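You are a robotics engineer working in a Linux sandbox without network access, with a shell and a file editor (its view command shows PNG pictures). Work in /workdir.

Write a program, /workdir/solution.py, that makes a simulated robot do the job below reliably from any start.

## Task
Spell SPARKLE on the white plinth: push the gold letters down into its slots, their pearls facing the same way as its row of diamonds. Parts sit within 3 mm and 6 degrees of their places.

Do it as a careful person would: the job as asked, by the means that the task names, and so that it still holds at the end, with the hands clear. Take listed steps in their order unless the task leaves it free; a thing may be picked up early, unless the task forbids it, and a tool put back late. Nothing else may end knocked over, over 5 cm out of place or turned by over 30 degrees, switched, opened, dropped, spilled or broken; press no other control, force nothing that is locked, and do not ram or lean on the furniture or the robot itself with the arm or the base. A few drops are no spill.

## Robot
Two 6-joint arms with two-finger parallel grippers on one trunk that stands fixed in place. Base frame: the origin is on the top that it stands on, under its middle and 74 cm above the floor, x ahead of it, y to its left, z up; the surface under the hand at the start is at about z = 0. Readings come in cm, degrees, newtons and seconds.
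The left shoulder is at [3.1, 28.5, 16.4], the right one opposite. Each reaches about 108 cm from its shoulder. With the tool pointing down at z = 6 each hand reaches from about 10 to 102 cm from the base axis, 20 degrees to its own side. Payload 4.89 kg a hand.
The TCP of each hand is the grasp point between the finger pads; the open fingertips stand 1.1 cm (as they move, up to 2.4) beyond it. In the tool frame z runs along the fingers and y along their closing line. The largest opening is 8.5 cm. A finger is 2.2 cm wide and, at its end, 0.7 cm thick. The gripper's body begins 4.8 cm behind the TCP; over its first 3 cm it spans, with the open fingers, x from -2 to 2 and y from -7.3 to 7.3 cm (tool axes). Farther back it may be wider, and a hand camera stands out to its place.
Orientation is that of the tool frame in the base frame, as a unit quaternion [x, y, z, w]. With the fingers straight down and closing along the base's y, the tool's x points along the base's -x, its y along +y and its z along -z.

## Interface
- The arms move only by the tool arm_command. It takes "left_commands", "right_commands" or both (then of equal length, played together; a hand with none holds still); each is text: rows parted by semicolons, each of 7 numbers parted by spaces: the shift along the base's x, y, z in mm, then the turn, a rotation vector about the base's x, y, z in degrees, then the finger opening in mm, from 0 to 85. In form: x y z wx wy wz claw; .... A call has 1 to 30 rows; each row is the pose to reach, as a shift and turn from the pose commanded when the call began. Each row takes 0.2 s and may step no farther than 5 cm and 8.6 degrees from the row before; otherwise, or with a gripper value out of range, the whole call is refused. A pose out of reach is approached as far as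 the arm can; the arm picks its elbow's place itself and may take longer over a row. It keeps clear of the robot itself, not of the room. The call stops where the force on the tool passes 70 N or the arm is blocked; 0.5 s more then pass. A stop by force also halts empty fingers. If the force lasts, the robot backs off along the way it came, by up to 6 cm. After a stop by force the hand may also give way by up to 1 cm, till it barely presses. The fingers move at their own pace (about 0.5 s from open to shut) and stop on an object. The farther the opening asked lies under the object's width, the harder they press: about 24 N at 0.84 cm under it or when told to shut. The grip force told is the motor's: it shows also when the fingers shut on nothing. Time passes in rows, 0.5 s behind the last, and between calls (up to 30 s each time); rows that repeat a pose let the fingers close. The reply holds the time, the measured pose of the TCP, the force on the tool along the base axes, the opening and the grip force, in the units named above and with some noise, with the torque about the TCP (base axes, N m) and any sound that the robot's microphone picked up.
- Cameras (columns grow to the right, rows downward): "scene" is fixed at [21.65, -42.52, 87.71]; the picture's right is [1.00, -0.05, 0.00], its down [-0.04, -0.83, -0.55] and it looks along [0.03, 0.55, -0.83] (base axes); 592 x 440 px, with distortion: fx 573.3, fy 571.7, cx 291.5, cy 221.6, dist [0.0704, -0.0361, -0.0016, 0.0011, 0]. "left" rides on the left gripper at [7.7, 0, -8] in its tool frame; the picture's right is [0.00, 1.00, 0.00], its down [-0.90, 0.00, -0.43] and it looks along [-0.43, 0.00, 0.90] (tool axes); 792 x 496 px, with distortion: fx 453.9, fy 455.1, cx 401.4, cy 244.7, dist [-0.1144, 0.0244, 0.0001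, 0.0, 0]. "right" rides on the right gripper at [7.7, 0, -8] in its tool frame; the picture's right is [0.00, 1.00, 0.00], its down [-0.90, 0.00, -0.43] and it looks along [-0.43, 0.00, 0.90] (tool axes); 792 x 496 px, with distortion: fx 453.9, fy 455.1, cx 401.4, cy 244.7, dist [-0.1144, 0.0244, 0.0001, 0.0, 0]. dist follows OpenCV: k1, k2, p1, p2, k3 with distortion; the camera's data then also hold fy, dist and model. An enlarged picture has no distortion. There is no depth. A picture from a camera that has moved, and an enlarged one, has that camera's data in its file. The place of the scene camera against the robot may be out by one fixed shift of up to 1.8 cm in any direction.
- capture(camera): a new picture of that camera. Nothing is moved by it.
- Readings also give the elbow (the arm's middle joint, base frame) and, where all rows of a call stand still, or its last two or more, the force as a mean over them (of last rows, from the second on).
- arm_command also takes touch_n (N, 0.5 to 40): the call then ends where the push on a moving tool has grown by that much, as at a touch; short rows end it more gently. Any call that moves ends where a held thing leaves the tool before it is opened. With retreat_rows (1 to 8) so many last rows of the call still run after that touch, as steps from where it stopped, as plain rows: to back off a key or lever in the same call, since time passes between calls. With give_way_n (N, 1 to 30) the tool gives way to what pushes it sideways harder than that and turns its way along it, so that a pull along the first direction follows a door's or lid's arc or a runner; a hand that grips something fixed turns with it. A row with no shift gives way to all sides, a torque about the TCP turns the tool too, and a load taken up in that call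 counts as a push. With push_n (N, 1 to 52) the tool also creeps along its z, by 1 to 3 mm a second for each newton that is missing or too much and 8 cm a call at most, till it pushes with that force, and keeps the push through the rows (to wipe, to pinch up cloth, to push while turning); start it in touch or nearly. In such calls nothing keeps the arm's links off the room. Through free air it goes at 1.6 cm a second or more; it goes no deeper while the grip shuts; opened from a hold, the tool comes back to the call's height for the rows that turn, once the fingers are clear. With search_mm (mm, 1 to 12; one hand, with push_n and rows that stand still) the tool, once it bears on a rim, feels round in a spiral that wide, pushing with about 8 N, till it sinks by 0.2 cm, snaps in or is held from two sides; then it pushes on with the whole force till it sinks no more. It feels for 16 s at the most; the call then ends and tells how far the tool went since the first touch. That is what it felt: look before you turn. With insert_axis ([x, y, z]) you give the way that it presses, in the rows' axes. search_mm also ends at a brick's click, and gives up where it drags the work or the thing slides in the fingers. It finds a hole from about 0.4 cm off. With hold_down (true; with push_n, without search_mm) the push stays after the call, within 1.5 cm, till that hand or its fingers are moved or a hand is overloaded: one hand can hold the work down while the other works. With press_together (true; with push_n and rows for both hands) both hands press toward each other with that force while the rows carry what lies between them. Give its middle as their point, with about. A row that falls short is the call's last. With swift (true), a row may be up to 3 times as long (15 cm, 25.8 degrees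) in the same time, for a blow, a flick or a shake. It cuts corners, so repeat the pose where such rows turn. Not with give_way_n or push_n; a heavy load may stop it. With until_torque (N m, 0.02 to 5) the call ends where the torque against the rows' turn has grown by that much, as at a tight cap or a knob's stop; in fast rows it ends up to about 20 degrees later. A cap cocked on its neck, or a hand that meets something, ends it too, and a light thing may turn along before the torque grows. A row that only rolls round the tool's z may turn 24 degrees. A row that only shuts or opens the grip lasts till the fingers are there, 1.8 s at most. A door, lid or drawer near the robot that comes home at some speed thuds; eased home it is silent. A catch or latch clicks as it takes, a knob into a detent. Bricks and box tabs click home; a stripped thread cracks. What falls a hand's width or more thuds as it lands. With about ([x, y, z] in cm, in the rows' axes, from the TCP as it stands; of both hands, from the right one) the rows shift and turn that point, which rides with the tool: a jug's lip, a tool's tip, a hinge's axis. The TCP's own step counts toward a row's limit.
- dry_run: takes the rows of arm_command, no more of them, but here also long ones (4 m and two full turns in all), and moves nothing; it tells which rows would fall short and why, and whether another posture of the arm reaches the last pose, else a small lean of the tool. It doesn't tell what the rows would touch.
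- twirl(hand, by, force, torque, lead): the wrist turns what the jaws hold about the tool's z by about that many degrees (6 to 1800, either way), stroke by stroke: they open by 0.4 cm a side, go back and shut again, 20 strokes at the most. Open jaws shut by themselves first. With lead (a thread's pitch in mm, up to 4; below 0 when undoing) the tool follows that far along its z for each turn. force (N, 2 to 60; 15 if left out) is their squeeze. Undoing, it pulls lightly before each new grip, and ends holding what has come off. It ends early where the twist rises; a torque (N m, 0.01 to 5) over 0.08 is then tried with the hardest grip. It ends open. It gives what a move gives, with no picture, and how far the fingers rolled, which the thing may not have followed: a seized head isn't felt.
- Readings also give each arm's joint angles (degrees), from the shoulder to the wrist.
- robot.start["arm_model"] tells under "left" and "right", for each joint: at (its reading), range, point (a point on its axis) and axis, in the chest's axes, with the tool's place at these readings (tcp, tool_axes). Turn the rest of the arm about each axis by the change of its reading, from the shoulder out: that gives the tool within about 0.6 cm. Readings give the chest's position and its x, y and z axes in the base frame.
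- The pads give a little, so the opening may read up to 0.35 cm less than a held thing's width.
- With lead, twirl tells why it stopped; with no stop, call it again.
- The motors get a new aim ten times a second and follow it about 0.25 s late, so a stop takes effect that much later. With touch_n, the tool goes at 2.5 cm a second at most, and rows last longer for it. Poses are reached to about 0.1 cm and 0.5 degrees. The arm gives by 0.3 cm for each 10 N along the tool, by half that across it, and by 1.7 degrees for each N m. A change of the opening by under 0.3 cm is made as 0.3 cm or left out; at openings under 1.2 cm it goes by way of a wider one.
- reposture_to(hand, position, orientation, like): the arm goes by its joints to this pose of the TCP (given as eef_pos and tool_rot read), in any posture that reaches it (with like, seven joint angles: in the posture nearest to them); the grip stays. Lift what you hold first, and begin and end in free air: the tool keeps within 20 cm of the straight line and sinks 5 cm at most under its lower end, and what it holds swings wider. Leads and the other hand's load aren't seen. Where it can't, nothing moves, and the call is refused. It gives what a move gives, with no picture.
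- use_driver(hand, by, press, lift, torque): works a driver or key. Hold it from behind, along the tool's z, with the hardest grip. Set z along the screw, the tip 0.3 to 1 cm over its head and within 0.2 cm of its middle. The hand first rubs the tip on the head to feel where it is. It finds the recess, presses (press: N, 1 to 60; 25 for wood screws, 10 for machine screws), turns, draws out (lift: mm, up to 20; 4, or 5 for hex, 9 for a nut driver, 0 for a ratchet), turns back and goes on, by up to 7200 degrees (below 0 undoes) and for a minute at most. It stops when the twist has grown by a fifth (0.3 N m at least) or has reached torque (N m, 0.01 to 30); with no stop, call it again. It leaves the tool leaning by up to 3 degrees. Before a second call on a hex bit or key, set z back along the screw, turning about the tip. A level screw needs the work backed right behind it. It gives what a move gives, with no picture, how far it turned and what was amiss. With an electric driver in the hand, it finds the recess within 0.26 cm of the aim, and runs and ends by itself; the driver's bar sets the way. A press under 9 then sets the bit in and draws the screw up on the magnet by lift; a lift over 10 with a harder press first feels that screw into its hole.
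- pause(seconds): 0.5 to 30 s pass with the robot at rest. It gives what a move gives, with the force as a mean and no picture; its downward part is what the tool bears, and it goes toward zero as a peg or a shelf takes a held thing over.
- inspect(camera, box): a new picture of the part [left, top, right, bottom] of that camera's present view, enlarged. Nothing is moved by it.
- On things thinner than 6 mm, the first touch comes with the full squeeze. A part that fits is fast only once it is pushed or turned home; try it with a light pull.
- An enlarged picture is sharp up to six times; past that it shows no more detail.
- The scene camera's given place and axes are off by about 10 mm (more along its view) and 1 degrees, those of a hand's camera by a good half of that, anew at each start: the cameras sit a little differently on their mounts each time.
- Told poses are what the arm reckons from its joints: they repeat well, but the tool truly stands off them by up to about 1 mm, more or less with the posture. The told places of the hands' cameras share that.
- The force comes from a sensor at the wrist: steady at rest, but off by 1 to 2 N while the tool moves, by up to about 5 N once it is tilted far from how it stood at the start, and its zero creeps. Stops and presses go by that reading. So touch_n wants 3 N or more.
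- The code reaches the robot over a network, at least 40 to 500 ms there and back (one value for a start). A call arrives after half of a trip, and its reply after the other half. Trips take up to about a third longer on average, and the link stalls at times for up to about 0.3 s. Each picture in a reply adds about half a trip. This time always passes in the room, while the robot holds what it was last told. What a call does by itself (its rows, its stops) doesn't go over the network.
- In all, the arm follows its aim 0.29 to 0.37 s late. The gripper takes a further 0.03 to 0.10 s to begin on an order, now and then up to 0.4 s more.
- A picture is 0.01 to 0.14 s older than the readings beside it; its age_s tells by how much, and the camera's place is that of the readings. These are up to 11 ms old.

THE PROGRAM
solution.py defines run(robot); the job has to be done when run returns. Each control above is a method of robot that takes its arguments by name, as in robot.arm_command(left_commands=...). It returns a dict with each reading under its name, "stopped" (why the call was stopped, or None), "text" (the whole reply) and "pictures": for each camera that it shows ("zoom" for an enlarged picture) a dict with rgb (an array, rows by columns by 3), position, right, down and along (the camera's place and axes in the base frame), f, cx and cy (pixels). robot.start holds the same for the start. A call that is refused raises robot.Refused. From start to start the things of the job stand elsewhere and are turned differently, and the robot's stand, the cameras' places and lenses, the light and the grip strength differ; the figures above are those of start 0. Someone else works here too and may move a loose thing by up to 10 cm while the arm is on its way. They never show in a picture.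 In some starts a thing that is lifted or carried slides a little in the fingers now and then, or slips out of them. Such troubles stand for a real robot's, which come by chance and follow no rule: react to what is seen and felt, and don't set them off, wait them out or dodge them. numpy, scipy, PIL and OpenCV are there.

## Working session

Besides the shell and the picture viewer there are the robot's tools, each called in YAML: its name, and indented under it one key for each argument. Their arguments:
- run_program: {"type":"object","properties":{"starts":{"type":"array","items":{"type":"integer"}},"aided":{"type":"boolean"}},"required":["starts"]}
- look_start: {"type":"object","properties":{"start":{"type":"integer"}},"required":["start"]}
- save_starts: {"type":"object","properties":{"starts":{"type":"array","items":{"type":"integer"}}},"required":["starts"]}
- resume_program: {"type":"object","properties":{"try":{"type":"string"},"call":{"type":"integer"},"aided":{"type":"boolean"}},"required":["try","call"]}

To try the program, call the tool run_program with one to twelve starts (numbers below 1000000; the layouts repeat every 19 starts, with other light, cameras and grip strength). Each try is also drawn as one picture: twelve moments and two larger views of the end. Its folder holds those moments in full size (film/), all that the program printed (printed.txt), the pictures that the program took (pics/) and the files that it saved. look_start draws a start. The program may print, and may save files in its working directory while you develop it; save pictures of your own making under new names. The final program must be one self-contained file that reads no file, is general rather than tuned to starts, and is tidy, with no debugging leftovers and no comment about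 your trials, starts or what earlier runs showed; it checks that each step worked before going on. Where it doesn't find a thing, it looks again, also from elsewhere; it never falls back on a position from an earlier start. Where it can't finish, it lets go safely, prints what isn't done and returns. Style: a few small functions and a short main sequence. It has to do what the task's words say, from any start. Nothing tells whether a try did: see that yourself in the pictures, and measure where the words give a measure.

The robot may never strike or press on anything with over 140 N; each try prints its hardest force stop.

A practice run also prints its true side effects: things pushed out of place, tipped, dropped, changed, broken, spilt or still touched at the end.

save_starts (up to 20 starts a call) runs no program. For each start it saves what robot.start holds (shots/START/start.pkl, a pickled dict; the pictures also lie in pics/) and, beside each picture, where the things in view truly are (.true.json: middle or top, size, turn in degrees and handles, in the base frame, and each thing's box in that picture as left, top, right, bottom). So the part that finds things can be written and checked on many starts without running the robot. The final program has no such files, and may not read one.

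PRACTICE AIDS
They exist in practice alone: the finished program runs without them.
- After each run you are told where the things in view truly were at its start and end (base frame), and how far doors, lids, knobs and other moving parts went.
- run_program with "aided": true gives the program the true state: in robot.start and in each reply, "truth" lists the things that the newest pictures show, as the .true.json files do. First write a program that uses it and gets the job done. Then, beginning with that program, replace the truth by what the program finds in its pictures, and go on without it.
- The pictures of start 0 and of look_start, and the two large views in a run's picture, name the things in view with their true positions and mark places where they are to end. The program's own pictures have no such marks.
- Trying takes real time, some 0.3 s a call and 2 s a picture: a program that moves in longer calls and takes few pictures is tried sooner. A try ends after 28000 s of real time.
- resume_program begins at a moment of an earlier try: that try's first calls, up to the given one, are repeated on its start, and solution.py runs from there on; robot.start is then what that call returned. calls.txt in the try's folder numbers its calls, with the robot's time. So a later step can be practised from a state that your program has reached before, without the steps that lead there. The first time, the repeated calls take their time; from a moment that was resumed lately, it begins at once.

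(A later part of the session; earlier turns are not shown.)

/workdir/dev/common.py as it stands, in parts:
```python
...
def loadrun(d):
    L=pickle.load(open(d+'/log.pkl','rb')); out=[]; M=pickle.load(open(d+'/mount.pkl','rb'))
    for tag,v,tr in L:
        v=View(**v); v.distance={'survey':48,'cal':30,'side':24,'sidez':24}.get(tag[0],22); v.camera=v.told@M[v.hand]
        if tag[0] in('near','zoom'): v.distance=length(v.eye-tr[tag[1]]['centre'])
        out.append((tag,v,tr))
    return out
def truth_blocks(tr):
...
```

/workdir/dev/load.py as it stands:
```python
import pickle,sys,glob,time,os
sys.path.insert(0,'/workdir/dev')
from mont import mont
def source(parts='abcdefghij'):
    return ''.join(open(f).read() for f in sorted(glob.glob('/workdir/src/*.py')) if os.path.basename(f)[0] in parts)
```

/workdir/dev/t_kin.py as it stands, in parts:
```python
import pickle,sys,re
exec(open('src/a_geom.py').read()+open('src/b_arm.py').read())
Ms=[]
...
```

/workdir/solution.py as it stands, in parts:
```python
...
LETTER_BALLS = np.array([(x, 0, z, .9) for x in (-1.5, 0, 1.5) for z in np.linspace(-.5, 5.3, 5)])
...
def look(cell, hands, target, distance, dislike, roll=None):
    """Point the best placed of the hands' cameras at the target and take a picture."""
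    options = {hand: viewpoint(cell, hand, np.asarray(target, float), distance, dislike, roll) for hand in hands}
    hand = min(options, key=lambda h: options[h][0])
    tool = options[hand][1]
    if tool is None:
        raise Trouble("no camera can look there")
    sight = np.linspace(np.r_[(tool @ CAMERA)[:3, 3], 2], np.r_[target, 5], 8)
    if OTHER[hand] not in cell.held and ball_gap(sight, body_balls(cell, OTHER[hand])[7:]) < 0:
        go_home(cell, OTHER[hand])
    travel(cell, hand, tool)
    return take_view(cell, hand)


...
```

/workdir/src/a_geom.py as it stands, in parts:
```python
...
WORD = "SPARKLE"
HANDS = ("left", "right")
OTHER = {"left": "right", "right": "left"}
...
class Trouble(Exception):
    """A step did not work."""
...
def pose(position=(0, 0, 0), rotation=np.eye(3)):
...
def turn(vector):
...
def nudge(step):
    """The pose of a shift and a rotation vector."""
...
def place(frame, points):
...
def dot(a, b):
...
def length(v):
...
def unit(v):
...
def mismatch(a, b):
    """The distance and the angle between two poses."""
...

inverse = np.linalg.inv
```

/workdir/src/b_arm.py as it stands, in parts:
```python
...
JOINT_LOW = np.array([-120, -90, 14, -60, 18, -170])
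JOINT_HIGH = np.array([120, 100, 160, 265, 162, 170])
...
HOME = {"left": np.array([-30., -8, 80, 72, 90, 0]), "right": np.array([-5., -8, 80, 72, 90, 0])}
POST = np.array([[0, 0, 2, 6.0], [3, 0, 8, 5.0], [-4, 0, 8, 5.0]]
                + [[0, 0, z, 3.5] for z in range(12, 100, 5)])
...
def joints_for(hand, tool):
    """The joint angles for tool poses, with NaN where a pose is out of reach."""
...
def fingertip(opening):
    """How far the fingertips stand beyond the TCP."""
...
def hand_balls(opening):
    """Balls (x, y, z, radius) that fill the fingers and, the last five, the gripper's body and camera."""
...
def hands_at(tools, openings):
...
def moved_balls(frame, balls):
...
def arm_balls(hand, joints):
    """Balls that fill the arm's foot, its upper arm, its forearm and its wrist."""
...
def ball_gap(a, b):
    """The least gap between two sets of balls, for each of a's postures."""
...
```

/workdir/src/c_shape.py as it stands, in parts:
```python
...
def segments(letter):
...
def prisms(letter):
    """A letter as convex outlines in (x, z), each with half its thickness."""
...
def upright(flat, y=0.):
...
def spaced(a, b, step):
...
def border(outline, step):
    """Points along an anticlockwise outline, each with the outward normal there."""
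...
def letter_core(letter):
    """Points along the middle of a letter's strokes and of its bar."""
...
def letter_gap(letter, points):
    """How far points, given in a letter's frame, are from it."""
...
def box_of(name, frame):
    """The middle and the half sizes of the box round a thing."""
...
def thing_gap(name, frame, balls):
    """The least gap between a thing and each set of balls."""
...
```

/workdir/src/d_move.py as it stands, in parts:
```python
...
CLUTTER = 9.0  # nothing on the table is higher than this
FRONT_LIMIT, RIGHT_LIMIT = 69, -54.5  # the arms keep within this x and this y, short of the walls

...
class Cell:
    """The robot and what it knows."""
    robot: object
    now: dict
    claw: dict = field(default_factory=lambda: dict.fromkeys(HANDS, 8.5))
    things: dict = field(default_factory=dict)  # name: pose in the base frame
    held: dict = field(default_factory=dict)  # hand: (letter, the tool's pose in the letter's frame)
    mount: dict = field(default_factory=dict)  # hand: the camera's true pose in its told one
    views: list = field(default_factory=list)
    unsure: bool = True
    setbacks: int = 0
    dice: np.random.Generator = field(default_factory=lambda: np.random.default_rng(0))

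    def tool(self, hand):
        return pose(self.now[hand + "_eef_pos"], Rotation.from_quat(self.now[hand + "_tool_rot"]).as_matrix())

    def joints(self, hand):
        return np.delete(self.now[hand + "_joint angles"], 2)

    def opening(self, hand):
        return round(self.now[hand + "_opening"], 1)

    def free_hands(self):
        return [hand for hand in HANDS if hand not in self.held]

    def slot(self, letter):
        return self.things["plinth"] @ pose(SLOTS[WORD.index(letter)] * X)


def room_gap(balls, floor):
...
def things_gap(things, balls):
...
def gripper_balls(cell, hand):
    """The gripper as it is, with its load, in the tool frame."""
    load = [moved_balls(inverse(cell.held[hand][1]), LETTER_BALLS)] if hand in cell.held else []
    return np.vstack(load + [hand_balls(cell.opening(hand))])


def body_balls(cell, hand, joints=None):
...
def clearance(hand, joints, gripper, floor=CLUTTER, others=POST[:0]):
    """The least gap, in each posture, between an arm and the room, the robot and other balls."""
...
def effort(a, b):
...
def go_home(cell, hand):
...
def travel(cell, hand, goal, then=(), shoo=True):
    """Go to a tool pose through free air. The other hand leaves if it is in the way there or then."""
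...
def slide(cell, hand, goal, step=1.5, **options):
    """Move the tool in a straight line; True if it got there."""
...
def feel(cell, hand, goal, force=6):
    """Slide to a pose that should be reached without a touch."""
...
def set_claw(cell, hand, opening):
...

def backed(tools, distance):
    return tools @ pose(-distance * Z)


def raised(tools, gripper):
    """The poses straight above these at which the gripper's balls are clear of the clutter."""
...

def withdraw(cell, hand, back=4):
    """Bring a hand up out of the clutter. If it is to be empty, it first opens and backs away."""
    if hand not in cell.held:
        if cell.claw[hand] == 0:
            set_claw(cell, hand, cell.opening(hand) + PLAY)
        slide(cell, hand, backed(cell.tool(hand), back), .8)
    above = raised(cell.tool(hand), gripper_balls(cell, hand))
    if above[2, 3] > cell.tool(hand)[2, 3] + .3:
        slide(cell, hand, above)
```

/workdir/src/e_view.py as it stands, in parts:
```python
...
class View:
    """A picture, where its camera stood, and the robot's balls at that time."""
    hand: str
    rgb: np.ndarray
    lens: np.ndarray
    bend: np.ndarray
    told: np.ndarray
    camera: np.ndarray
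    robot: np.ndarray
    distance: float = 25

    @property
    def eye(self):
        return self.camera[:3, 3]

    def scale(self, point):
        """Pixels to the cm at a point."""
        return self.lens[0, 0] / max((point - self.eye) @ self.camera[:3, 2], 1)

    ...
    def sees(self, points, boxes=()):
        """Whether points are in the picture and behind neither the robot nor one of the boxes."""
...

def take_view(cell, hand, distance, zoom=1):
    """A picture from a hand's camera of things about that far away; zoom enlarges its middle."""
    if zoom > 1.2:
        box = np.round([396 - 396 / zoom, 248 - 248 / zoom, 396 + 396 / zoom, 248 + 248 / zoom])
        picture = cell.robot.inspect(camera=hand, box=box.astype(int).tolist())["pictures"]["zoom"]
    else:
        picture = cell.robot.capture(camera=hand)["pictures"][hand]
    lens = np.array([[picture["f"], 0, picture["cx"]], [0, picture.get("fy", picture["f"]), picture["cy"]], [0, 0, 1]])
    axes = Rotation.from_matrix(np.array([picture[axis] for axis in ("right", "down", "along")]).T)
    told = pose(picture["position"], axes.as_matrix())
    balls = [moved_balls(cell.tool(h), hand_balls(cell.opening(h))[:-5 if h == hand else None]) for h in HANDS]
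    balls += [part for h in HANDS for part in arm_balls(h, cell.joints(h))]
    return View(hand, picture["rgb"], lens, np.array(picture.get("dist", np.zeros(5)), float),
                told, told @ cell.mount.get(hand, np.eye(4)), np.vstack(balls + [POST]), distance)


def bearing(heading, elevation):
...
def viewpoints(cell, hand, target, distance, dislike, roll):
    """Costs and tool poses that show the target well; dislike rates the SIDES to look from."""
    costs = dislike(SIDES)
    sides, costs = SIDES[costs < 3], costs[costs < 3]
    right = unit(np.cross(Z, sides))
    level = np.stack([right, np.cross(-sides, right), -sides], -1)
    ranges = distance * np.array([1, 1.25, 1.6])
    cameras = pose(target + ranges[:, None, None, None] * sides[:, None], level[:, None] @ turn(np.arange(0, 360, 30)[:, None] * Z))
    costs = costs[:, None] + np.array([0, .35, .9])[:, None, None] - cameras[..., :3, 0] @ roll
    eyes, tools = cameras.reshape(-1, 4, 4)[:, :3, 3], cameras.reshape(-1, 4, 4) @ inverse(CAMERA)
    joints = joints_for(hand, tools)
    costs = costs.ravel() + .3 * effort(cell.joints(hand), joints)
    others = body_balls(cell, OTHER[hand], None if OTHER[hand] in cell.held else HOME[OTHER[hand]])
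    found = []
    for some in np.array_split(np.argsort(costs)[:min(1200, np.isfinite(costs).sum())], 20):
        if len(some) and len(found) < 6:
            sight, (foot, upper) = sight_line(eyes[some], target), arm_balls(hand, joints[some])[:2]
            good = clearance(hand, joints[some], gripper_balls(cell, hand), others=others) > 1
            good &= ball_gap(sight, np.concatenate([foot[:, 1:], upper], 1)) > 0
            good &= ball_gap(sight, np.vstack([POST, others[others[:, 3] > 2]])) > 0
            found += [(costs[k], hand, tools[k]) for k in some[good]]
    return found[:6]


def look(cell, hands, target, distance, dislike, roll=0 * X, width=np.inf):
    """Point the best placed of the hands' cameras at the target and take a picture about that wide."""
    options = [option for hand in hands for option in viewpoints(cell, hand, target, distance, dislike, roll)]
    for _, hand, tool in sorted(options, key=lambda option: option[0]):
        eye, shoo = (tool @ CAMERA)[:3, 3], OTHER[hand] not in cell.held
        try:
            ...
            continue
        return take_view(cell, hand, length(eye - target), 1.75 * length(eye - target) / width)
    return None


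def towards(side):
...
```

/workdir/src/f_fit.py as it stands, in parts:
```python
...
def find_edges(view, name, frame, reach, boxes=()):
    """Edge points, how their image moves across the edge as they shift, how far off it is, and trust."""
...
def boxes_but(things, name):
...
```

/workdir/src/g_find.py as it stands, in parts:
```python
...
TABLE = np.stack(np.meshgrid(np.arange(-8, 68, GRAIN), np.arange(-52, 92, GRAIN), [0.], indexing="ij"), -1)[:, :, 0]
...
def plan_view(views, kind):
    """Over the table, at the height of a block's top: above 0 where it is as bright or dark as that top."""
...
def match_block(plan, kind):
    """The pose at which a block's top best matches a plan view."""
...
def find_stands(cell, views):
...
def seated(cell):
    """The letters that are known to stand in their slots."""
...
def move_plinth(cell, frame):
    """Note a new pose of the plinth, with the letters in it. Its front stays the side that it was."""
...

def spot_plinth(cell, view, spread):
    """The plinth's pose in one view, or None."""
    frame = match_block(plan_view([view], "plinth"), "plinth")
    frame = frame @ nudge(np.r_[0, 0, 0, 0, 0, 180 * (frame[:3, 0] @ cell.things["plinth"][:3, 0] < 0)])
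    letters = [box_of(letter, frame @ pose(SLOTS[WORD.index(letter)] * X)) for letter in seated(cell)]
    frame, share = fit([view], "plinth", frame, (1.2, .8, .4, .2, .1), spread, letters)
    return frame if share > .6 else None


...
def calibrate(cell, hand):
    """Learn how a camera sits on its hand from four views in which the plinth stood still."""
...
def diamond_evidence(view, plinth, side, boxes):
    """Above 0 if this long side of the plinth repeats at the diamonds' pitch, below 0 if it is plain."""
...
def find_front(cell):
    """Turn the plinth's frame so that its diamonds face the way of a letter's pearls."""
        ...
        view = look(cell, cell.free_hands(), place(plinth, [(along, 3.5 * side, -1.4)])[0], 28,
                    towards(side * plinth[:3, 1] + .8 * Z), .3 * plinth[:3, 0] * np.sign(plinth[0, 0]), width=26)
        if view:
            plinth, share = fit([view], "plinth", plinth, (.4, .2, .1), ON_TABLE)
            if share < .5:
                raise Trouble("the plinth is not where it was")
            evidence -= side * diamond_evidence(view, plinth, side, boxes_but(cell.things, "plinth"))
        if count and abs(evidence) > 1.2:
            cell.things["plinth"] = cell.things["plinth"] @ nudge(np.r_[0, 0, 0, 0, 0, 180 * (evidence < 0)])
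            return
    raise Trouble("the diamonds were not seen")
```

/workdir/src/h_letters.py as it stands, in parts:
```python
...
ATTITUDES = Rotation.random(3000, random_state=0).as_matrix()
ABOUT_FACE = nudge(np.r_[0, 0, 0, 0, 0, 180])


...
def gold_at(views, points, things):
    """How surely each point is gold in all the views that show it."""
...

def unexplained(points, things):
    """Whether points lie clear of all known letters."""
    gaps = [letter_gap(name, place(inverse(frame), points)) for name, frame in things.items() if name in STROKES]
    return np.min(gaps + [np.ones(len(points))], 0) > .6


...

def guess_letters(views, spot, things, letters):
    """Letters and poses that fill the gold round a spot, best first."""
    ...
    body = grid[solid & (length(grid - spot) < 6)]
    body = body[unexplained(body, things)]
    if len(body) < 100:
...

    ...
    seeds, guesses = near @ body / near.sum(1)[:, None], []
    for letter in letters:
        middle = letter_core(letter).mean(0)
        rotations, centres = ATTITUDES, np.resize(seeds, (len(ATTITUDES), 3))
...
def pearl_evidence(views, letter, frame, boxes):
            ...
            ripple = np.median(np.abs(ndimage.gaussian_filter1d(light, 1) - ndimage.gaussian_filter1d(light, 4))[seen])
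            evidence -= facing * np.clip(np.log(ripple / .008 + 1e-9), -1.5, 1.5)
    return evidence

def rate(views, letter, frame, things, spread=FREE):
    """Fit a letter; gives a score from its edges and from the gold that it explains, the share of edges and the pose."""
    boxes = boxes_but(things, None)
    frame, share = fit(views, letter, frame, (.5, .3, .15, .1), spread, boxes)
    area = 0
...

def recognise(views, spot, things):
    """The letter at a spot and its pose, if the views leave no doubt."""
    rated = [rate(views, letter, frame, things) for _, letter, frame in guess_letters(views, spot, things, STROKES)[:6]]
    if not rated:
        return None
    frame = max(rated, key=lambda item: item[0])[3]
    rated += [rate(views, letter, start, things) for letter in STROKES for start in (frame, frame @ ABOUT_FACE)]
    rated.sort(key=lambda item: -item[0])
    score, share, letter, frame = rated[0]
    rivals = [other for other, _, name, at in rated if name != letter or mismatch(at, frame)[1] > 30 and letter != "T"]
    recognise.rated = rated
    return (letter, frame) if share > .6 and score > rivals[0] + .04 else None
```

```bash
cd /workdir && python3 - <<'E'
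def edit(f,*pairs):
    s=open(f).read()
    for a,b in pairs:
        assert a in s,(f,a); s=s.replace(a,b)
    open(f,'w').write(s)
s=open('src/e_view.py').read()
i=s.index('def take_view'); j=s.index('    lens = np.array')
s=s[:i]+'''def take_view(cell, hand, target):
    picture = cell.robot.capture(camera=hand)["pictures"][hand]
'''+s[j:]
open('src/e_view.py','w').write(s)
edit('src/e_view.py',
 ('picture.get("fy", picture["f"])','picture["fy"]'),
 ('np.array(picture.get("dist", np.zeros(5)), float),\n                told,','np.array(picture["dist"]), told,\n               '),
 ('np.vstack(balls + [POST]), distance)','np.vstack(balls + [POST]), length(told[:3, 3] - target))'),
 ('    distance: float = 25\n','    distance: float\n'),
 (', roll=0 * X, width=np.inf):',', roll=0 * X):'),
 ('and take a picture about that wide."""','and take a picture."""\n    cell.claw.update(dict.fromkeys(hands, 8.5))'),
 ('length(eye - target), 1.75 * length(eye - target) / width)','target)'),
 ('''    others = body_balls(cell, OTHER[hand], None if OTHER[hand] in cell.held else HOME[OTHER[hand]])
''','''    others = body_balls(cell, OTHER[hand], HOME[OTHER[hand]])
    if OTHER[hand] in cell.held:
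        others = np.vstack([body_balls(cell, OTHER[hand]) - [0, 0, drop, 0] for drop in (0, 8)])
'''),
 ('others=others) > 1\n','others=others) > 1.5\n'),
 ('"""A picture, where its camera stood, and the robot\'s balls at that time."""','"""A picture, where its camera stood, the robot\'s balls at that time and how far its subject is."""'))
edit('src/d_move.py',
 ('    views: list = field(default_factory=list)\n','    front_known: bool = False\n'),
 ('hand_balls(cell.opening(hand))])','hand_balls(round(cell.claw[hand], 1) or cell.opening(hand))])'),
 ('def withdraw(cell, hand, back=4):','def withdraw(cell, hand):'),
 ('backed(cell.tool(hand), back), .8)','backed(cell.tool(hand)), 1)'),
 ('def backed(tools, distance):','def backed(tools, distance=7):'),
 ('FRONT_LIMIT, RIGHT','PLAY = 1.4  # the fingers open this much wider than what they go round\nFRONT_LIMIT, RIGHT'))
edit('src/g_find.py',
 ('''def spot_plinth(cell''','''def fit_plinth(view, frame, spread, boxes):
    """The plinth's pose in a view, near the given one; None unless its edges, its ends too, are there."""
    frame, share = fit([view], "plinth", frame, (1, .6, .3, .15, .1), spread, boxes)
    points, _, misses, trust = find_edges(view, "plinth", frame, .3, boxes)
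    ends = (trust * (np.abs(misses) < 2))[np.abs(place(inverse(frame), points)[:, 0]) > 17.9]
    return frame if share > .55 and ends.sum() > .4 * (len(ends) - 3) else None


def spot_plinth(cell'''),
 ('''    frame, share = fit([view], "plinth", frame, (1.2, .8, .4, .2, .1), spread, letters)
    return frame if share > .6 else None
''','''    return fit_plinth(view, frame, spread, letters)


def relocate_plinth(cell):
    for side in (Z, Z + .6 * X, Z - .6 * Y, Z + .6 * Y):
        view = look(cell, cell.free_hands(), cell.things["plinth"][:3, 3], 40, towards(side))
        frame = spot_plinth(cell, view, ON_TABLE) if view else None
        if frame is not None:
            return move_plinth(cell, frame)
    raise Trouble("the plinth was not found")
'''),
 ('"""The plinth\'s pose in one view, or None."""','"""The plinth\'s pose, wherever it is in a view, or None."""'),
 (' 28,\n                    towards(side * plinth[:3, 1] + .8 * Z), .3 * plinth[:3, 0] * np.sign(plinth[0, 0]), width=26)',' 24,\n                    towards(side * plinth[:3, 1] + .8 * Z))'),
 ('''        if view:
            plinth, share = fit([view], "plinth", plinth, (.4, .2, .1), ON_TABLE)
            if share < .5:
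                raise Trouble("the plinth is not where it was")
            evidence -= side * diamond_evidence(view, plinth, side, boxes_but(cell.things, "plinth"))
        if count and abs(evidence) > 1.2:
            cell.things["plinth"] = cell.things["plinth"] @ nudge(np.r_[0, 0, 0, 0, 0, 180 * (evidence < 0)])
''','''        plinth = spot_plinth(cell, view, ON_TABLE) if view else None
        if plinth is not None:
            move_plinth(cell, plinth)
            evidence -= side * diamond_evidence(view, plinth, side, boxes_but(cell.things, "plinth"))
        if count and abs(evidence) > 1.8:
            cell.things["plinth"] = cell.things["plinth"] @ (ABOUT_FACE if evidence < 0 else np.eye(4))
            cell.front_known = True
'''),
 ('''    frame = frame @ nudge(np.r_[0, 0, 0, 0, 0, 180 * (frame[:3, 0] @ cell.things["plinth"][:3, 0] < 0)])
''','''    if frame[:3, 0] @ cell.things["plinth"][:3, 0] < 0:
        frame = frame @ ABOUT_FACE
'''))
edit('src/a_geom.py',('inverse = np.linalg.inv\n','inverse = np.linalg.inv\nABOUT_FACE = np.diag([-1., -1, 1, 1])\n'))
s=open('src/h_letters.py').read()
s=s.replace("ABOUT_FACE = nudge(np.r_[0, 0, 0, 0, 0, 180])\n","").replace("ripple / .008","ripple / .013")
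s=s.replace('''def unexplained(points, things):''','''def unexplained(points, things, margin):''').replace("[np.ones(len(points))], 0) > .6","[np.full(len(points), np.inf)], 0) > margin").replace("unexplained(body, things)","unexplained(body, things, .6)")
s=s[:s.index('def recognise')]+'''def recognise(views, spot, things):
    """The likeliest letter at a spot, its pose and whether the views leave no doubt; None if there is none."""
    rated = [rate(views, letter, frame, things) for _, letter, frame in guess_letters(views, spot, things)[:6]]
    if not rated:
        return None
    frame = max(rated, key=lambda item: item[0])[3]
    rated += [rate(views, letter, start, things) for letter in STROKES for start in (frame, frame @ ABOUT_FACE)]
    rated.sort(key=lambda item: -item[0])
    score, share, letter, frame = rated[0]
    rival = next(item[0] for item in rated if item[2] != letter or letter in WORD and mismatch(item[3], frame)[1] > 30)
    return letter, frame, share > .75 and score > rival + .05


def examine(cell, spot, views):
    """Take close views of a spot, adding to those at hand, until its letter is known; False if that fails."""
    normal = 0 * Y
    for _ in range(7):
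        around = spot + 3.5 * np.vstack([np.eye(3), -X, -Y])
        near = [view for view in views if length(view.eye - spot) < 43 and view.sees(around).sum() > 3][-4:]
        if len(near) > 2:
            found = recognise(near, spot, cell.things)
            if found is None:
                return False
            letter, frame, sure = found
            if sure:
                cell.things[letter] = frame
                return True
            normal = frame[:3, 1]
        taken = np.reshape([unit(view.eye - spot) for view in near], (-1, 3))

        def dislike(sides):
            height = np.abs(sides[:, 2] - (.75 if near else 1))
            return 3 * height + 3 * np.maximum(sides @ taken.T - .6, 0).sum(1) - 2 * np.abs(sides @ normal)

        views += filter(None, [look(cell, cell.free_hands(), spot, 25, dislike)])
    return False


def find_letters(cell, views):
    """Forget the letters that the views do not show, and examine the gold that no letter explains."""
    for letter in cell.things.keys() & STROKES.keys():
        if (gold_at(views, place(cell.things[letter], letter_core(letter)), cell.things) > .3).mean() < .6:
            del cell.things[letter]
    points = np.vstack([TABLE.reshape(-1, 3) + z * Z for z in np.arange(.7, 8, 1.4)])
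    points, close_views = points[gold_at(views, points, cell.things) > .5], []
    for _ in range(14):
        rest = points[unexplained(points, cell.things, 1.3)][:4000]
        crowds = cdist(rest, rest) < 3
        if crowds.sum(1).max(initial=0) < 10 or cell.things.keys() | {held[0] for held in cell.held.values()} >= STROKES.keys():
            break
        spot = rest[crowds[crowds.sum(1).argmax()]].mean(0)
        if not examine(cell, spot, close_views):
            points = points[length(points - spot) > 4]


def survey(cell):
    """Look over the whole table and note where everything is."""
    for hand in cell.held:
        go_home(cell, hand)
    first = cell.dice.uniform(0, 180) if cell.mount else 0
    views = [look(cell, cell.free_hands(), np.array([32, y, 0]), 48, towards(bearing(azimuth, 72)))
             for k, y in enumerate((-20, 0, 22, 44, 62)) for azimuth in (first + 180 * k, first + 180 * (k + 1))]
    views = list(filter(None, views))
    move_plinth(cell, match_block(plan_view(views, "plinth"), "plinth"))
    if len(cell.mount) == len(HANDS):
        relocate_plinth(cell)
    for hand in HANDS:
        if hand not in cell.mount:
            calibrate(cell, hand)
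    for view in views:
        view.camera = view.told @ cell.mount[view.hand]
    find_stands(cell, views)
    if not cell.front_known:
        find_front(cell)
    find_letters(cell, views)
    cell.unsure = False


'''
s=s.replace("def guess_letters(views, spot, things, letters):","def guess_letters(views, spot, things):").replace("    for letter in letters:\n        middle","    for letter in STROKES:\n        middle")
s=s.replace("def rate(views, letter, frame, things, spread=FREE):","def rate(views, letter, frame, things):").replace("(.5, .3, .15, .1), spread, boxes)","(.5, .3, .15, .1), FREE, boxes)")
open('src/h_letters.py','w').write(s)
E
cat > src/i_grips.py <<'E'
# ---------------------------------------------------------------- choosing grips
# A grip is the tool's pose in the letter's frame, with the width between the pads.

HANDOVER_COST = 1.0


def face_grips(letter):
    """Grips on a letter's front and back, from any side, each with its width and a cost."""
    strokes, tip = upright(np.vstack([spaced(a, b, .3) for a, b in segments(letter)])), fingertip(1.2)
    bar = upright(spaced(np.array([-2.2, .2]), np.array([2.2, .2]), .3))
    for angle, x, z in product(range(0, 360, 15), np.arange(-2.1, 2.2, .7), np.arange(.5, 5.6, .7)):
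        grip = pose((x, -.1, z), turn(angle * Y)) @ pose(-tip * Z)
        points, foot = place(inverse(grip), strokes)[:, ::2], place(inverse(grip), bar)[:, ::2]
        held = points[(np.abs(points - [0, tip - 1.8]) < [.95, 1.65]).all(1)]
        if len(held) > 6 and min(points[:, 1].min() - .5, foot[:, 1].min() - 1.4) > -4.2:
            on_bar = (np.abs(foot - [0, tip - 1.9]) < [1.5, 2.3]).all(1).any()
            middle = held.mean(0)
            cost = .9 / np.sqrt(len(held)) + .2 / length(held.std(0)) + .15 * abs(middle[0]) + .05 * abs(middle[1] - 1)
            yield grip, 1.2 + .15 * on_bar, cost + .2 * on_bar - .3


def edge_grips(letter):
    """Grips on two opposite edges of a letter, from its front or its back."""
    rim = np.vstack([border(outline, .25) for outline, _ in prisms(letter)])
    points, normals = upright(rim[letter_gap(letter, upright(rim[:, 0] + .2 * rim[:, 1])) > .12]).swapaxes(0, 1)
    flat = ((normals @ normals.T > .999) & (cdist(points, points) < .7)).sum(1) > 2
    apart = points[:, None] - points
    square = np.minimum(dot(unit(apart), normals[:, None]), -dot(unit(apart), normals))
    for i, j in np.argwhere(np.triu(square > .985) & (length(apart) > .8) & (length(apart) < 7.25)):
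        width, across, middle = length(apart[i, j]), unit(apart[i, j]), (points[i] + points[j]) / 2
        cost = 0 if abs(width - 4.4) < .02 and middle[2] < .5 else .15 if flat[i] and flat[j] else .45
        cost += 12 * (1 - square[i, j]) + .03 * length(middle - 2.5 * Z) + .3 * (width > 6.5)
        for tilt, aside, depth in product((0, -20, 20, 180, 160, 200), (0, -.6, .6), (.45, .25)):
            axes = np.array([np.cross(across, Y), across, Y]).T @ turn(tilt * Y)
            grip = pose(middle, axes) @ pose((aside, 0, depth - fingertip(width)))
            fingers = hands_at(grip, [width + .15, width + PLAY])
            if thing_gap(letter, np.eye(4), fingers).min() > 0:
                yield grip, width, cost + .2 * abs(aside) + .15 * (tilt % 180 > 0) + (.45 - depth)


@cache
def grips_of(letter):
    """Arrays of grips, widths and costs: the best of each group of like grips, both ways round."""
    best = {}
    for grip, width, cost in sorted([*face_grips(letter), *edge_grips(letter)], key=lambda item: item[2]):
        group = np.r_[grip[:3, 3] * [.8, 5, .8], 8 * grip[:3, 2], 2 * np.abs(grip[:3, 1]), width]
        best.setdefault(tuple(np.round(group)), (grip, width, cost))
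    grips, widths, costs = map(np.array, zip(*best.values()))
    return np.concatenate([grips, grips @ ABOUT_FACE]), np.tile(widths, 2), np.tile(costs, 2)


def on_faces(grips):
    return np.abs(grips[..., 1, 1]) > .9


def lifted(frame, tools, gripper):
    """Tool poses raised until both the gripper and its letter, now at that frame, are clear of the clutter."""
    rise = CLUTTER + 1 - (place(frame, LETTER_BALLS[:, :3])[:, 2] - LETTER_BALLS[:, 3]).min()
    return raised(pose(rise * Z) @ tools, gripper)


def reach_costs(cell, hand, letter, frame, grips, widths):
    """How awkward it is to take a letter from a pose, or to leave it there, with each grip."""
    costs, tools = np.full(len(grips), np.inf), frame @ grips
    some = np.flatnonzero((tools[:, 2, 2] < -.3) & np.isfinite(joints_for(hand, tools)[:, 0]))
    if not len(some):
        return costs
    tools, wide, shut = tools[some], hands_at(np.eye(4), widths[some] + PLAY), hands_at(np.eye(4), widths[some])
    others = {name: at for name, at in cell.things.items() if name != letter and length(at[:3, 3] - frame[:3, 3]) < 40}
    empty = np.array([tools, backed(tools, 2), backed(tools, 4.5), backed(tools), raised(backed(tools), wide)])
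    loaded = np.array([tools, pose(3 * Z) @ tools, lifted(frame, tools, shut)])
    gap = np.minimum(things_gap(others | {letter: frame}, moved_balls(empty, wide)).min(0),
                     things_gap(others, moved_balls(loaded, shut)).min(0))
    joints = joints_for(hand, np.concatenate([empty[[4, 3, 0]], loaded[1:]]))
    keep = (gap > .1) & (room_gap(moved_balls(tools, shut), 0) > .12) & (np.abs(np.diff(joints, axis=0)).max((0, 2)) < 45)
    some, gap, joints, wide = some[keep], gap[keep], joints[:, keep], wide[keep]
    if len(some):
        room = np.min([clearance(hand, posture, wide, floor) for posture, floor in zip(joints, (CLUTTER, -9, -9, -9, CLUTTER - 1))], 0)
        limits = np.minimum(joints - JOINT_LOW, JOINT_HIGH - joints).min((0, 2))
        penalty = 1.5 * np.maximum(.55 - gap, 0) + np.maximum(.8 - room, 0) + np.maximum(.3 - limits / 40, 0)
        costs[some] = np.where(room > 0, penalty + .4 * (1 + tools[keep, 2, 2]) + .05 * effort(HOME[hand], joints[0]), np.inf)
    return costs


def insert_costs(cell, hand, letter, grips, widths):
    costs, some = np.full(len(grips), np.inf), on_faces(grips) & (grips[:, 2, 2] < -.65)
    costs[some] = reach_costs(cell, hand, letter, cell.slot(letter), grips[some], widths[some]) + 1 + grips[some, 2, 2]
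    return costs


def onward_costs(cell, hand, letter, grips, widths):
    """The cost of getting from each of a hand's grips into the slot, by way of the other hand if need be."""
    theirs, their_widths, costs = grips_of(letter)
    costs = costs + insert_costs(cell, OTHER[hand], letter, theirs, their_widths) + HANDOVER_COST
    best = np.minimum(insert_costs(cell, hand, letter, grips, widths), 3.5 * HANDOVER_COST)
    mine = hands_at(grips, widths + PLAY / 2)
    for k in np.argsort(costs)[:50]:
        some = best > costs[k]
        if some.any():
            gap = ball_gap(mine[some], hands_at(theirs[k], [their_widths[k] + PLAY / 2])[0])
            best[some] = np.minimum(best[some], np.where(gap > .6, costs[k] + .4 * np.maximum(1.3 - gap, 0), np.inf))
    return best


def shuffled(cell, costs):
    """After setbacks, chance has a say, so that a choice that failed is not made again and again."""
    return costs + .08 * cell.setbacks * cell.dice.random(len(costs))


def plan_pick(cell, letter):
    """The cost, the hand, the grip and its width for the best way to pick up a letter."""
    frame, (grips, widths, costs) = cell.things[letter], grips_of(letter)
    others = {name: at for name, at in cell.things.items() if name != letter}
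    rising = [moved_balls(pose(rise * Z) @ frame, np.insert(letter_core(letter), 3, .3, axis=1)) for rise in (.8, 1.6, 3, 5)]
    covered = things_gap(others, np.vstack(rising)) < 0
    plans = [(np.inf, None, None, None)]
    for hand in HANDS:
        total = shuffled(cell, costs + reach_costs(cell, hand, letter, frame, grips, widths)) + 2 * covered
        some = np.argsort(total)[:min(200, np.isfinite(total).sum())]
        if len(some):
            total = total[some] + onward_costs(cell, hand, letter, grips[some], widths[some])
            plans.append((total.min(), hand, grips[some[total.argmin()]], widths[some[total.argmin()]]))
    return min(plans, key=lambda plan: plan[0])


def find_meeting(cell, giver, grip, width):
    """A pose of the held letter at which the other hand can take it with this grip, or None."""
    taker, hold = OTHER[giver], cell.held[giver][1]
    frames = pose(cell.dice.uniform((30, -10, 17), (52, 35, 27), (4 * len(ATTITUDES), 3)), np.tile(ATTITUDES, (4, 1, 1)))
    mine = joints_for(giver, frames @ np.array([hold, backed(hold)])[:, None])
    theirs = joints_for(taker, frames @ np.array([grip, backed(grip)])[:, None])
    costs = .3 * effort(cell.joints(giver), mine).mean(0) + .3 * effort(HOME[taker], theirs).mean(0) + .03 * frames[:, 2, 3]
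    costs += 2 * np.maximum(frames[:, 2] @ hold[:, 2], frames[:, 2] @ grip[:, 2])
    some = np.argsort(costs)[:min(150, np.isfinite(costs).sum())]
    for k in some:
        if np.abs(np.diff(mine[:, k], axis=0)).max() < 30 and np.abs(np.diff(theirs[:, k], axis=0)).max() < 30:
            gaps = [clearance(giver, mine[:, k], gripper_balls(cell, giver), others=np.vstack(arm_balls(taker, theirs[0, k]))),
                    clearance(taker, theirs[:, k], hand_balls(round(width + PLAY, 1)), others=np.vstack(arm_balls(giver, mine[0, k])))]
            if np.min(gaps) > 1.5:
                return frames[k]
    return None


def plan_handover(cell, giver):
    """The other hand's grip on the held letter, its width, and where the letter is to be for that."""
    (letter, hold), opening = cell.held[giver], cell.opening(giver)
    grips, widths, costs = (part[on_faces(grips_of(letter)[0])] for part in grips_of(letter))
    mine = np.vstack([*hands_at(hold, [opening]), *hands_at(np.array([backed(hold, back) for back in (0, 2, 4)]), [opening + PLAY] * 3)])
    gap = np.min([ball_gap(hands_at(backed(grips, back), widths + play), mine)
                  for back, play in ((0, 0), (0, PLAY), (2, PLAY), (4, PLAY))], 0)
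    grips, widths, costs, gap = (part[gap > .3] for part in (grips, widths, costs, gap))
    if len(grips):
        costs = costs + onward_costs(cell, OTHER[giver], letter, grips, widths) + .6 * np.maximum(1 - gap, 0)
    for k in np.argsort(shuffled(cell, costs))[:12]:
        frame = find_meeting(cell, giver, grips[k], widths[k])
        if frame is not None:
            return grips[k], widths[k], frame
    raise Trouble(f"the hands cannot pass {letter}")


E
cat > src/j_do.py <<'E'
# ---------------------------------------------------------------- the steps

IN_HAND = (1, .3, 1, 3, 10, 3)


def held_pose(cell, hand):
    return cell.tool(hand) @ inverse(cell.held[hand][1])


def measure_hold(cell, hand, views):
    """Note how a letter lies in the fingers; it may have slid or turned between them."""
    (letter, grip), tool, boxes = cell.held[hand], cell.tool(hand), boxes_but(cell.things, None)
    fits = []
    for drop, angle in product((0, 1), (0, -12, 12, -25, 25, -45, 45)):
        start = pose(-drop * Z) @ tool @ pose(1.5 * Z, turn(angle * Y)) @ pose(-1.5 * Z) @ inverse(grip)
        fits.append(fit(views, letter, start, (.8, .5, .3, .15, .1, .1), IN_HAND, boxes, tool[:3, :3]))
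        if fits[-1][1] > .8:
            break
    frame, share = max(fits, key=lambda item: item[1])
    if share < .5:
        raise Trouble(f"{letter} is not seen in the {hand} hand")
    cell.held[hand] = letter, inverse(frame) @ tool


def close_on(cell, hand, letter, width):
    set_claw(cell, hand, 0)
    if abs(cell.opening(hand) - width) > .45:
        cell.unsure = True
        raise Trouble(f"the {hand} hand did not get a proper grip on {letter}")


def pick(cell, letter, hand, grip, width):
    frame, cell.claw[hand] = cell.things[letter], min(width + PLAY, 8.5)
    tool, gripper = frame @ grip, gripper_balls(cell, hand)
    travel(cell, hand, raised(backed(tool), gripper), then=[tool, lifted(frame, tool, gripper)])
    feel(cell, hand, backed(tool))
    view = take_view(cell, hand, frame[:3, 3])
    seen, share = fit([view], letter, frame, (.5, .3, .15, .1), (.3, .3, 1e-4, 1e-4, 1e-4, 3), boxes_but(cell.things, letter))
    if share < .5 or mismatch(seen, frame)[0] > .5:
        cell.unsure = True
        del cell.things[letter]
        raise Trouble(f"{letter} is not where it was")
    del cell.things[letter]
    slide(cell, hand, backed(seen @ grip))
    feel(cell, hand, seen @ grip)
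    close_on(cell, hand, letter, width)
    cell.held[hand] = letter, inverse(seen) @ cell.tool(hand)
    feel(cell, hand, pose(2 * Z) @ cell.tool(hand), 15)
    withdraw(cell, hand)
    if not on_faces(grip):
        measure_hold(cell, hand, [take_view(cell, hand, cell.tool(hand)[:3, 3])])


def fetch(cell):
    """Pick up the first letter that is easy to get, or else the least hard one."""
    plans = []
    for letter in WORD:
        if letter in cell.things and letter not in seated(cell):
            plans.append((*plan_pick(cell, letter), letter))
            if plans[-1][0] < 2.3:
                break
    cost, hand, grip, width, letter = min(plans, key=lambda plan: plan[0], default=[np.inf] * 5)
    if cost == np.inf:
        cell.unsure = True
        raise Trouble("no letter can be picked up")
    pick(cell, letter, hand, grip, width)


def hand_over(cell, giver):
    taker, (letter, hold) = OTHER[giver], cell.held[giver]
    grip, width, frame = plan_handover(cell, giver)
    travel(cell, giver, frame @ hold)
    cell.claw[taker] = width + PLAY
    travel(cell, taker, backed(frame @ grip), shoo=False)
    measure_hold(cell, giver, [take_view(cell, hand, frame[:3, 3]) for hand in HANDS])
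    distance, angle = mismatch(held_pose(cell, giver), frame)
    if distance > .6 or angle > 7:
        raise Trouble(f"{letter} has shifted in the {giver} hand")
    frame = held_pose(cell, giver)
    slide(cell, taker, backed(frame @ grip))
    feel(cell, taker, frame @ grip)
    close_on(cell, taker, letter, width)
    cell.held = {taker: (letter, inverse(frame) @ cell.tool(taker))}
    withdraw(cell, giver)


def sight_slot(cell, hand, watchers):
    """Measure the plinth and the held letter in the same pictures, so that the arms' errors drop out."""
    letter, frame = cell.held[hand][0], held_pose(cell, hand)
    views = [take_view(cell, camera, frame[:3, 3]) for camera in (*watchers, hand)]
    boxes = boxes_but(cell.things, "plinth") + [box_of(letter, frame)]
    plinth = fit_plinth(views[0], cell.things["plinth"], ON_TABLE, boxes)
    if plinth is None:
        cell.unsure = True
        raise Trouble("the plinth is not where it was")
    move_plinth(cell, plinth)
    for view in views[1:]:
        seen = fit([view], "plinth", plinth, (.3, .15, .1), (.1, .1, 1e-4, 1e-4, 1e-4, .3), boxes)[0]
        view.camera = plinth @ inverse(seen) @ view.camera
    measure_hold(cell, hand, views)


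def over_slot(cell, hand, height):
    letter, grip = cell.held[hand]
    return pose(height * Z) @ cell.slot(letter) @ grip


def insertable(cell, hand):
    letter, grip = cell.held[hand]
    return np.isfinite(insert_costs(cell, hand, letter, grip[None], np.array([cell.opening(hand)]))[0])


def insert(cell, hand):
    letter = cell.held[hand][0]
    slot = cell.slot(letter)
    travel(cell, hand, raised(over_slot(cell, hand, 0), gripper_balls(cell, hand)), then=[over_slot(cell, hand, 0)])
    sides = [towards(side * slot[:3, 1] + .7 * Z) for side in (-1, 1)]
    view = look(cell, [OTHER[hand]], slot[:3, 3] + 5 * Z, 28, lambda ways: np.minimum(sides[0](ways), sides[1](ways)))
    watchers = [view.hand] if view else []
    sight_slot(cell, hand, watchers)
    if not insertable(cell, hand):
        raise Trouble(f"{letter} has turned in the {hand} hand")
    slide(cell, hand, raised(over_slot(cell, hand, 0), gripper_balls(cell, hand)))
    feel(cell, hand, over_slot(cell, hand, 2.2))
    for attempt in range(4):
        sight_slot(cell, hand, watchers)
        aside = pose(cell.dice.normal(size=3) * (X + Y) * .1 * (attempt > 1))
        slide(cell, hand, aside @ over_slot(cell, hand, 1.8), .5)
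        slide(cell, hand, aside @ over_slot(cell, hand, -.6), .15, touch_n=8)
        sight_slot(cell, hand, watchers)
        distance, angle = mismatch(held_pose(cell, hand), cell.slot(letter))
        if distance < .25 and angle < 4:
            cell.things[letter], cell.held = cell.slot(letter), {}
            return withdraw(cell, hand)
        slide(cell, hand, pose((2.2 - held_pose(cell, hand)[2, 3] + slot[2, 3]) * Z) @ cell.tool(hand), .5)
    raise Trouble(f"{letter} does not go into its slot")


def put_down(cell, hand):
    """Lower the held letter onto a free part of the table and let go."""
    spots = cell.dice.uniform((35, -10, 3), (55, 45, 3), (200, 3))
    spot = spots[np.minimum(things_gap(cell.things, np.insert(spots, 3, 0, axis=1)[:, None]), 12).argmax()]
    tool = pose(spot, np.diag([-1, 1, -1]))
    travel(cell, hand, raised(tool, gripper_balls(cell, hand)))
    slide(cell, hand, pose(-2 * Z) @ tool, .3, touch_n=4)
    cell.held, cell.unsure = {}, True
    withdraw(cell, hand)


def check_word(cell):
    """Look at the plinth from both sides; True if every letter stands in its slot."""
    plinth = cell.things["plinth"]
    views = [look(cell, HANDS, plinth[:3, 3] + 2 * Z, 38, towards(side * plinth[:3, 1] + Z)) for side in (-1, 1)]
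    views = list(filter(None, views))
    for view in views:
        seen = fit_plinth(view, plinth, ON_TABLE, boxes_but(cell.things, "plinth"))
        if seen is None:
            cell.unsure = True
            raise Trouble("the plinth is not where it was")
        view.camera = plinth @ inverse(seen) @ view.camera
    for letter in WORD:
        frame, share = fit(views, letter, cell.slot(letter), (.3, .15, .1), IN_HAND, boxes_but(cell.things, letter), plinth[:3, :3])
        cell.things[letter] = frame
        if share < .5 or letter not in seated(cell):
            del cell.things[letter]
            cell.unsure = True
    return not cell.unsure


def clear_hands(cell):
    """Take each hand out of the clutter and away from the other one."""
    for hand in cell.free_hands() + list(cell.held):
        gripper, other = (moved_balls(cell.tool(h), gripper_balls(cell, h)) for h in (hand, OTHER[hand]))
        if room_gap(gripper, CLUTTER) < 0 or ball_gap(gripper, other) < 1:
            withdraw(cell, hand)


def advance(cell, stuck):
    """Take the next step; True once the word stands complete."""
    clear_hands(cell)
    holder = next(iter(cell.held), None)
    if holder and stuck:
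        put_down(cell, holder)
    elif cell.unsure:
        survey(cell)
    elif holder:
        (insert if insertable(cell, holder) else hand_over)(cell, holder)
    elif len(seated(cell)) < len(WORD):
        fetch(cell)
    else:
        return check_word(cell)
    return False


def leave(cell):
    clear_hands(cell)
    for hand in list(cell.held):
        put_down(cell, hand)
    for hand in HANDS:
        go_home(cell, hand)


def run(robot):
    cell, done, steps_in_hand = Cell(robot, robot.start), False, 0
    while not done and cell.setbacks < 20:
        try:
            done = advance(cell, stuck=steps_in_hand > 7)
        except (Trouble, robot.Refused) as trouble:
            print("Setback:", trouble)
            cell.setbacks += 1
        steps_in_hand = steps_in_hand + 1 if cell.held else 0
    try:
        leave(cell)
    except (Trouble, robot.Refused) as trouble:
        print("Could not park the arms:", trouble)
    print(f"{WORD} stands complete." if done else f"Not done: {[letter for letter in WORD if letter not in seated(cell)]}")
E
cat > dev/t_plan.py <<'E'
exec(open('/workdir/dev/common.py').read())
for l in WORD:
    t=time.time(); g,w,c=grips_of(l); print(l,len(g),on_faces(g).sum(),'%.1fs'%(time.time()-t),c[on_faces(g)].min().round(2),c[~on_faces(g)].min().round(2))
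poses=pickle.load(open('/workdir/v/poses.pkl','rb'))
for d in sorted({p[0] for p in poses}):
    st=pickle.load(open('/workdir/shots/%s/start.pkl'%d.split('start')[-1],'rb'))
    cell=Cell(None,st); cell.things=truth_blocks(loadrun(d)[-1][2])|{n:f for dd,n,f in poses if dd==d}
    for l in WORD:
        if l not in cell.things: continue
        t=time.time(); cost,h,g,w=plan_pick(cell,l)
        print(d[-2:],l,'%.2f'%cost,h,'w',w and round(w,2),g is not None and (g[:3,3].round(1),g[:3,2].round(2)),'%.1fs'%(time.time()-t),end=' ')
        if g is not None and not np.isfinite(insert_costs(cell,h,l,g[None],np.array([w]))[0]):
            cell.held={h:(l,g)}; cell.now=dict(st); cell.now[h+'_opening']=w; cell.claw[h]=0; t=time.time()
            try:
                g2,w2,f=plan_handover(cell,h); print('-> ',g2[:3,3].round(1),g2[:3,2].round(2),f[:3,3].round(),(f@g)[2,2].round(2),(f@g2)[2,2].round(2),'%.1fs'%(time.time()-t),end='')
            except Trouble as e: print(e,end='')
            cell.held={}; cell.now=st; cell.claw[h]=8.5
        print()
E
cd dev && python3 t_plan.py
```

```text
S 816 504 0.6s 0.12 0.06
P 852 452 0.8s 0.09 0.06
A 666 502 0.4s 0.06 0.06
R 870 542 0.9s 0.09 0.06
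K 712 468 0.4s 0.1 0.06
L 642 318 0.4s 0.15 0.06
E 844 504 1.0s 0.11 0.06Traceback (most recent call last):
  File "/workdir/dev/t_plan.py", line 7, in <module>
    cell=Cell(None,st); cell.things=truth_blocks(loadrun(d)[-1][2])|{n:f for dd,n,f in poses if dd==d}
                                                 ~~~~~~~^^^
  File "<string>", line 6, in loadrun
TypeError: View.__init__() missing 1 required positional argument: 'distance'
```

```bash
cd /workdir/dev && sed -i 's/v=View(\*\*v); v.distance/v=View(**v,distance=0); v.distance/' common.py && python3 t_plan.py | sed 's/array//g'
```

```text
S 816 504 0.6s 0.12 0.06
P 852 452 0.8s 0.09 0.06
A 666 502 0.4s 0.06 0.06
R 870 542 0.8s 0.09 0.06
K 712 468 0.4s 0.1 0.06
L 642 318 0.4s 0.15 0.06
E 844 504 1.0s 0.11 0.06
10 S 1.43 right w 4.4 (([0. , 1.7, 0.3]), ([ 0., -1.,  0.])) 0.8s ->  [-0.  -0.1  5. ] [ 0.  0. -1.] [33. 16. 17.] -0.67 -0.64 1.4s
10 P 2.32 right w 1.35 (([-1.4, -0.1,  1.7]), ([ 0.87,  0.  , -0.5 ])) 0.9s ->  [ 1.3 -0.1  5.6] [-0.26  0.   -0.97] [35. 21. 17.] -0.79 -0.79 0.7s
10 A 0.37 left w 1.2 (([-0. , -0.1,  4.3]), ([ 0.,  0., -1.])) 0.4s 
10 R 2.04 right w 3.78 (([-0. ,  1.8,  3.7]), ([-0., -1., -0.])) 0.9s ->  [-0.  -0.1  5. ] [ 0.  0. -1.] [44. 19. 18.] -0.67 -0.64 0.8s
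10 K 1.41 left w 4.4 (([ 0. , -1.7,  0.3]), ([0., 1., 0.])) 0.4s ->  [-0.  -0.1  3.6] [ 0.  0. -1.] [49.  2. 17.] -0.72 -0.68 1.0s
10 L 0.51 right w 1.2 (([-1.4, -0.1,  4.3]), ([ 0.,  0., -1.])) 0.5s 
10 E 1.42 left w 4.4 (([0. , 1.7, 0.3]), ([ 0., -1.,  0.])) 0.5s ->  [-0.6 -0.1  4.9] [ 0.26  0.   -0.97] [46.  7. 18.] -0.66 -0.75 1.4s
12 S 1.42 left w 4.4 (([0. , 1.7, 0.3]), ([ 0., -1.,  0.])) 0.7s ->  [-0.  -0.1  5. ] [ 0.  0. -1.] [46. 33. 18.] -0.76 -0.65 1.1s
12 P 1.42 left w 4.4 (([0. , 1.7, 0.3]), ([ 0., -1.,  0.])) 0.8s ->  [-0.7 -0.1  5. ] [ 0.  0. -1.] [39. 25. 19.] -0.66 -0.68 1.1s
12 A 1.78 left w 4.4 (([0. , 1.9, 0.3]), ([ 0., -1.,  0.])) 0.2s ->  [-0.  -0.1  4.3] [ 0.  0. -1.] [47. 31. 21.] -0.66 -0.68 0.9s
12 R 1.37 right w 4.4 (([0. , 1.7, 0.3]), ([ 0., -1.,  0.])) 0.5s ->  [-0.7 -0.1  5. ] [ 0.  0. -1.] [48. 11. 18.] -0.67 -0.74 1.4s
12 K 0.42 left w 1.2 (([-0.7, -0.1,  4.3]), ([ 0.,  0., -1.])) 0.7s 
12 E inf None w None False 0.0s 
18 S 1.46 left w 4.4 (([ 0. , -1.7,  0.3]), ([0., 1., 0.])) 0.5s ->  [ 0.6 -0.1  4.9] [-0.26  0.   -0.97] [43. 10. 17.] -0.7 -0.71 1.4s
18 P 0.49 right w 1.2 (([-1.4, -0.1,  4.3]), ([ 0.,  0., -1.])) 1.4s 
18 A 0.82 left w 1.2 (([ 0.1, -0.1,  4.2]), ([ 0.26,  0.  , -0.97])) 0.5s 
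18 R 0.41 right w 1.2 (([-0.7, -0.1,  5. ]), ([ 0.,  0., -1.])) 1.4s 
18 K 1.89 left w 4.4 (([0. , 1.8, 1. ]), ([ 0.  , -0.94, -0.34])) 0.2s ->  [-0.7 -0.1  5. ] [ 0.  0. -1.] [43. 31. 19.] -0.83 -0.8 0.9s
18 L 1.56 left w 4.4 (([ 0. , -1.7,  0.3]), ([0., 1., 0.])) 0.3s ->  [-1.4 -0.1  5. ] [ 0.  0. -1.] [47. -4. 17.] -0.73 -0.69 0.4s
18 E 0.43 left w 1.2 (([-0.7, -0.1,  5. ]), ([ 0.,  0., -1.])) 0.7s 
t2 S 1.43 left w 4.4 (([0. , 1.7, 0.3]), ([ 0., -1.,  0.])) 0.5s ->  [-0.  -0.1  5. ] [ 0.  0. -1.] [44.  1. 20.] -0.76 -0.65 1.0s
t2 P 1.43 left w 4.4 (([0. , 1.7, 0.3]), ([ 0., -1.,  0.])) 0.5s ->  [-0.7 -0.1  5. ] [ 0.  0. -1.] [35. -2. 17.] -0.69 -0.72 1.1s
t2 A 1.32 left w 4.4 (([0. , 1.7, 0.3]), ([ 0., -1.,  0.])) 0.3s ->  [-0.  -0.1  4.3] [ 0.  0. -1.] [34. -4. 19.] -0.69 -0.72 0.7s
t2 R 2.03 right w 3.78 (([-0. ,  1.8,  3.7]), ([-0., -1., -0.])) 0.4s ->  [-0.  -0.1  5. ] [ 0.  0. -1.] [46.  4. 18.] -0.67 -0.71 1.0s
t2 K inf None w None False 0.0s 
t2 L 1.52 right w 4.4 (([0. , 1.7, 0.3]), ([ 0., -1.,  0.])) 0.3s ->  [-1.4 -0.1  5. ] [ 0.  0. -1.] [51.  5. 19.] -0.69 -0.69 0.6s
t2 E 0.40 left w 1.2 (([-0.7, -0.1,  5. ]), ([ 0.,  0., -1.])) 1.0s 
```

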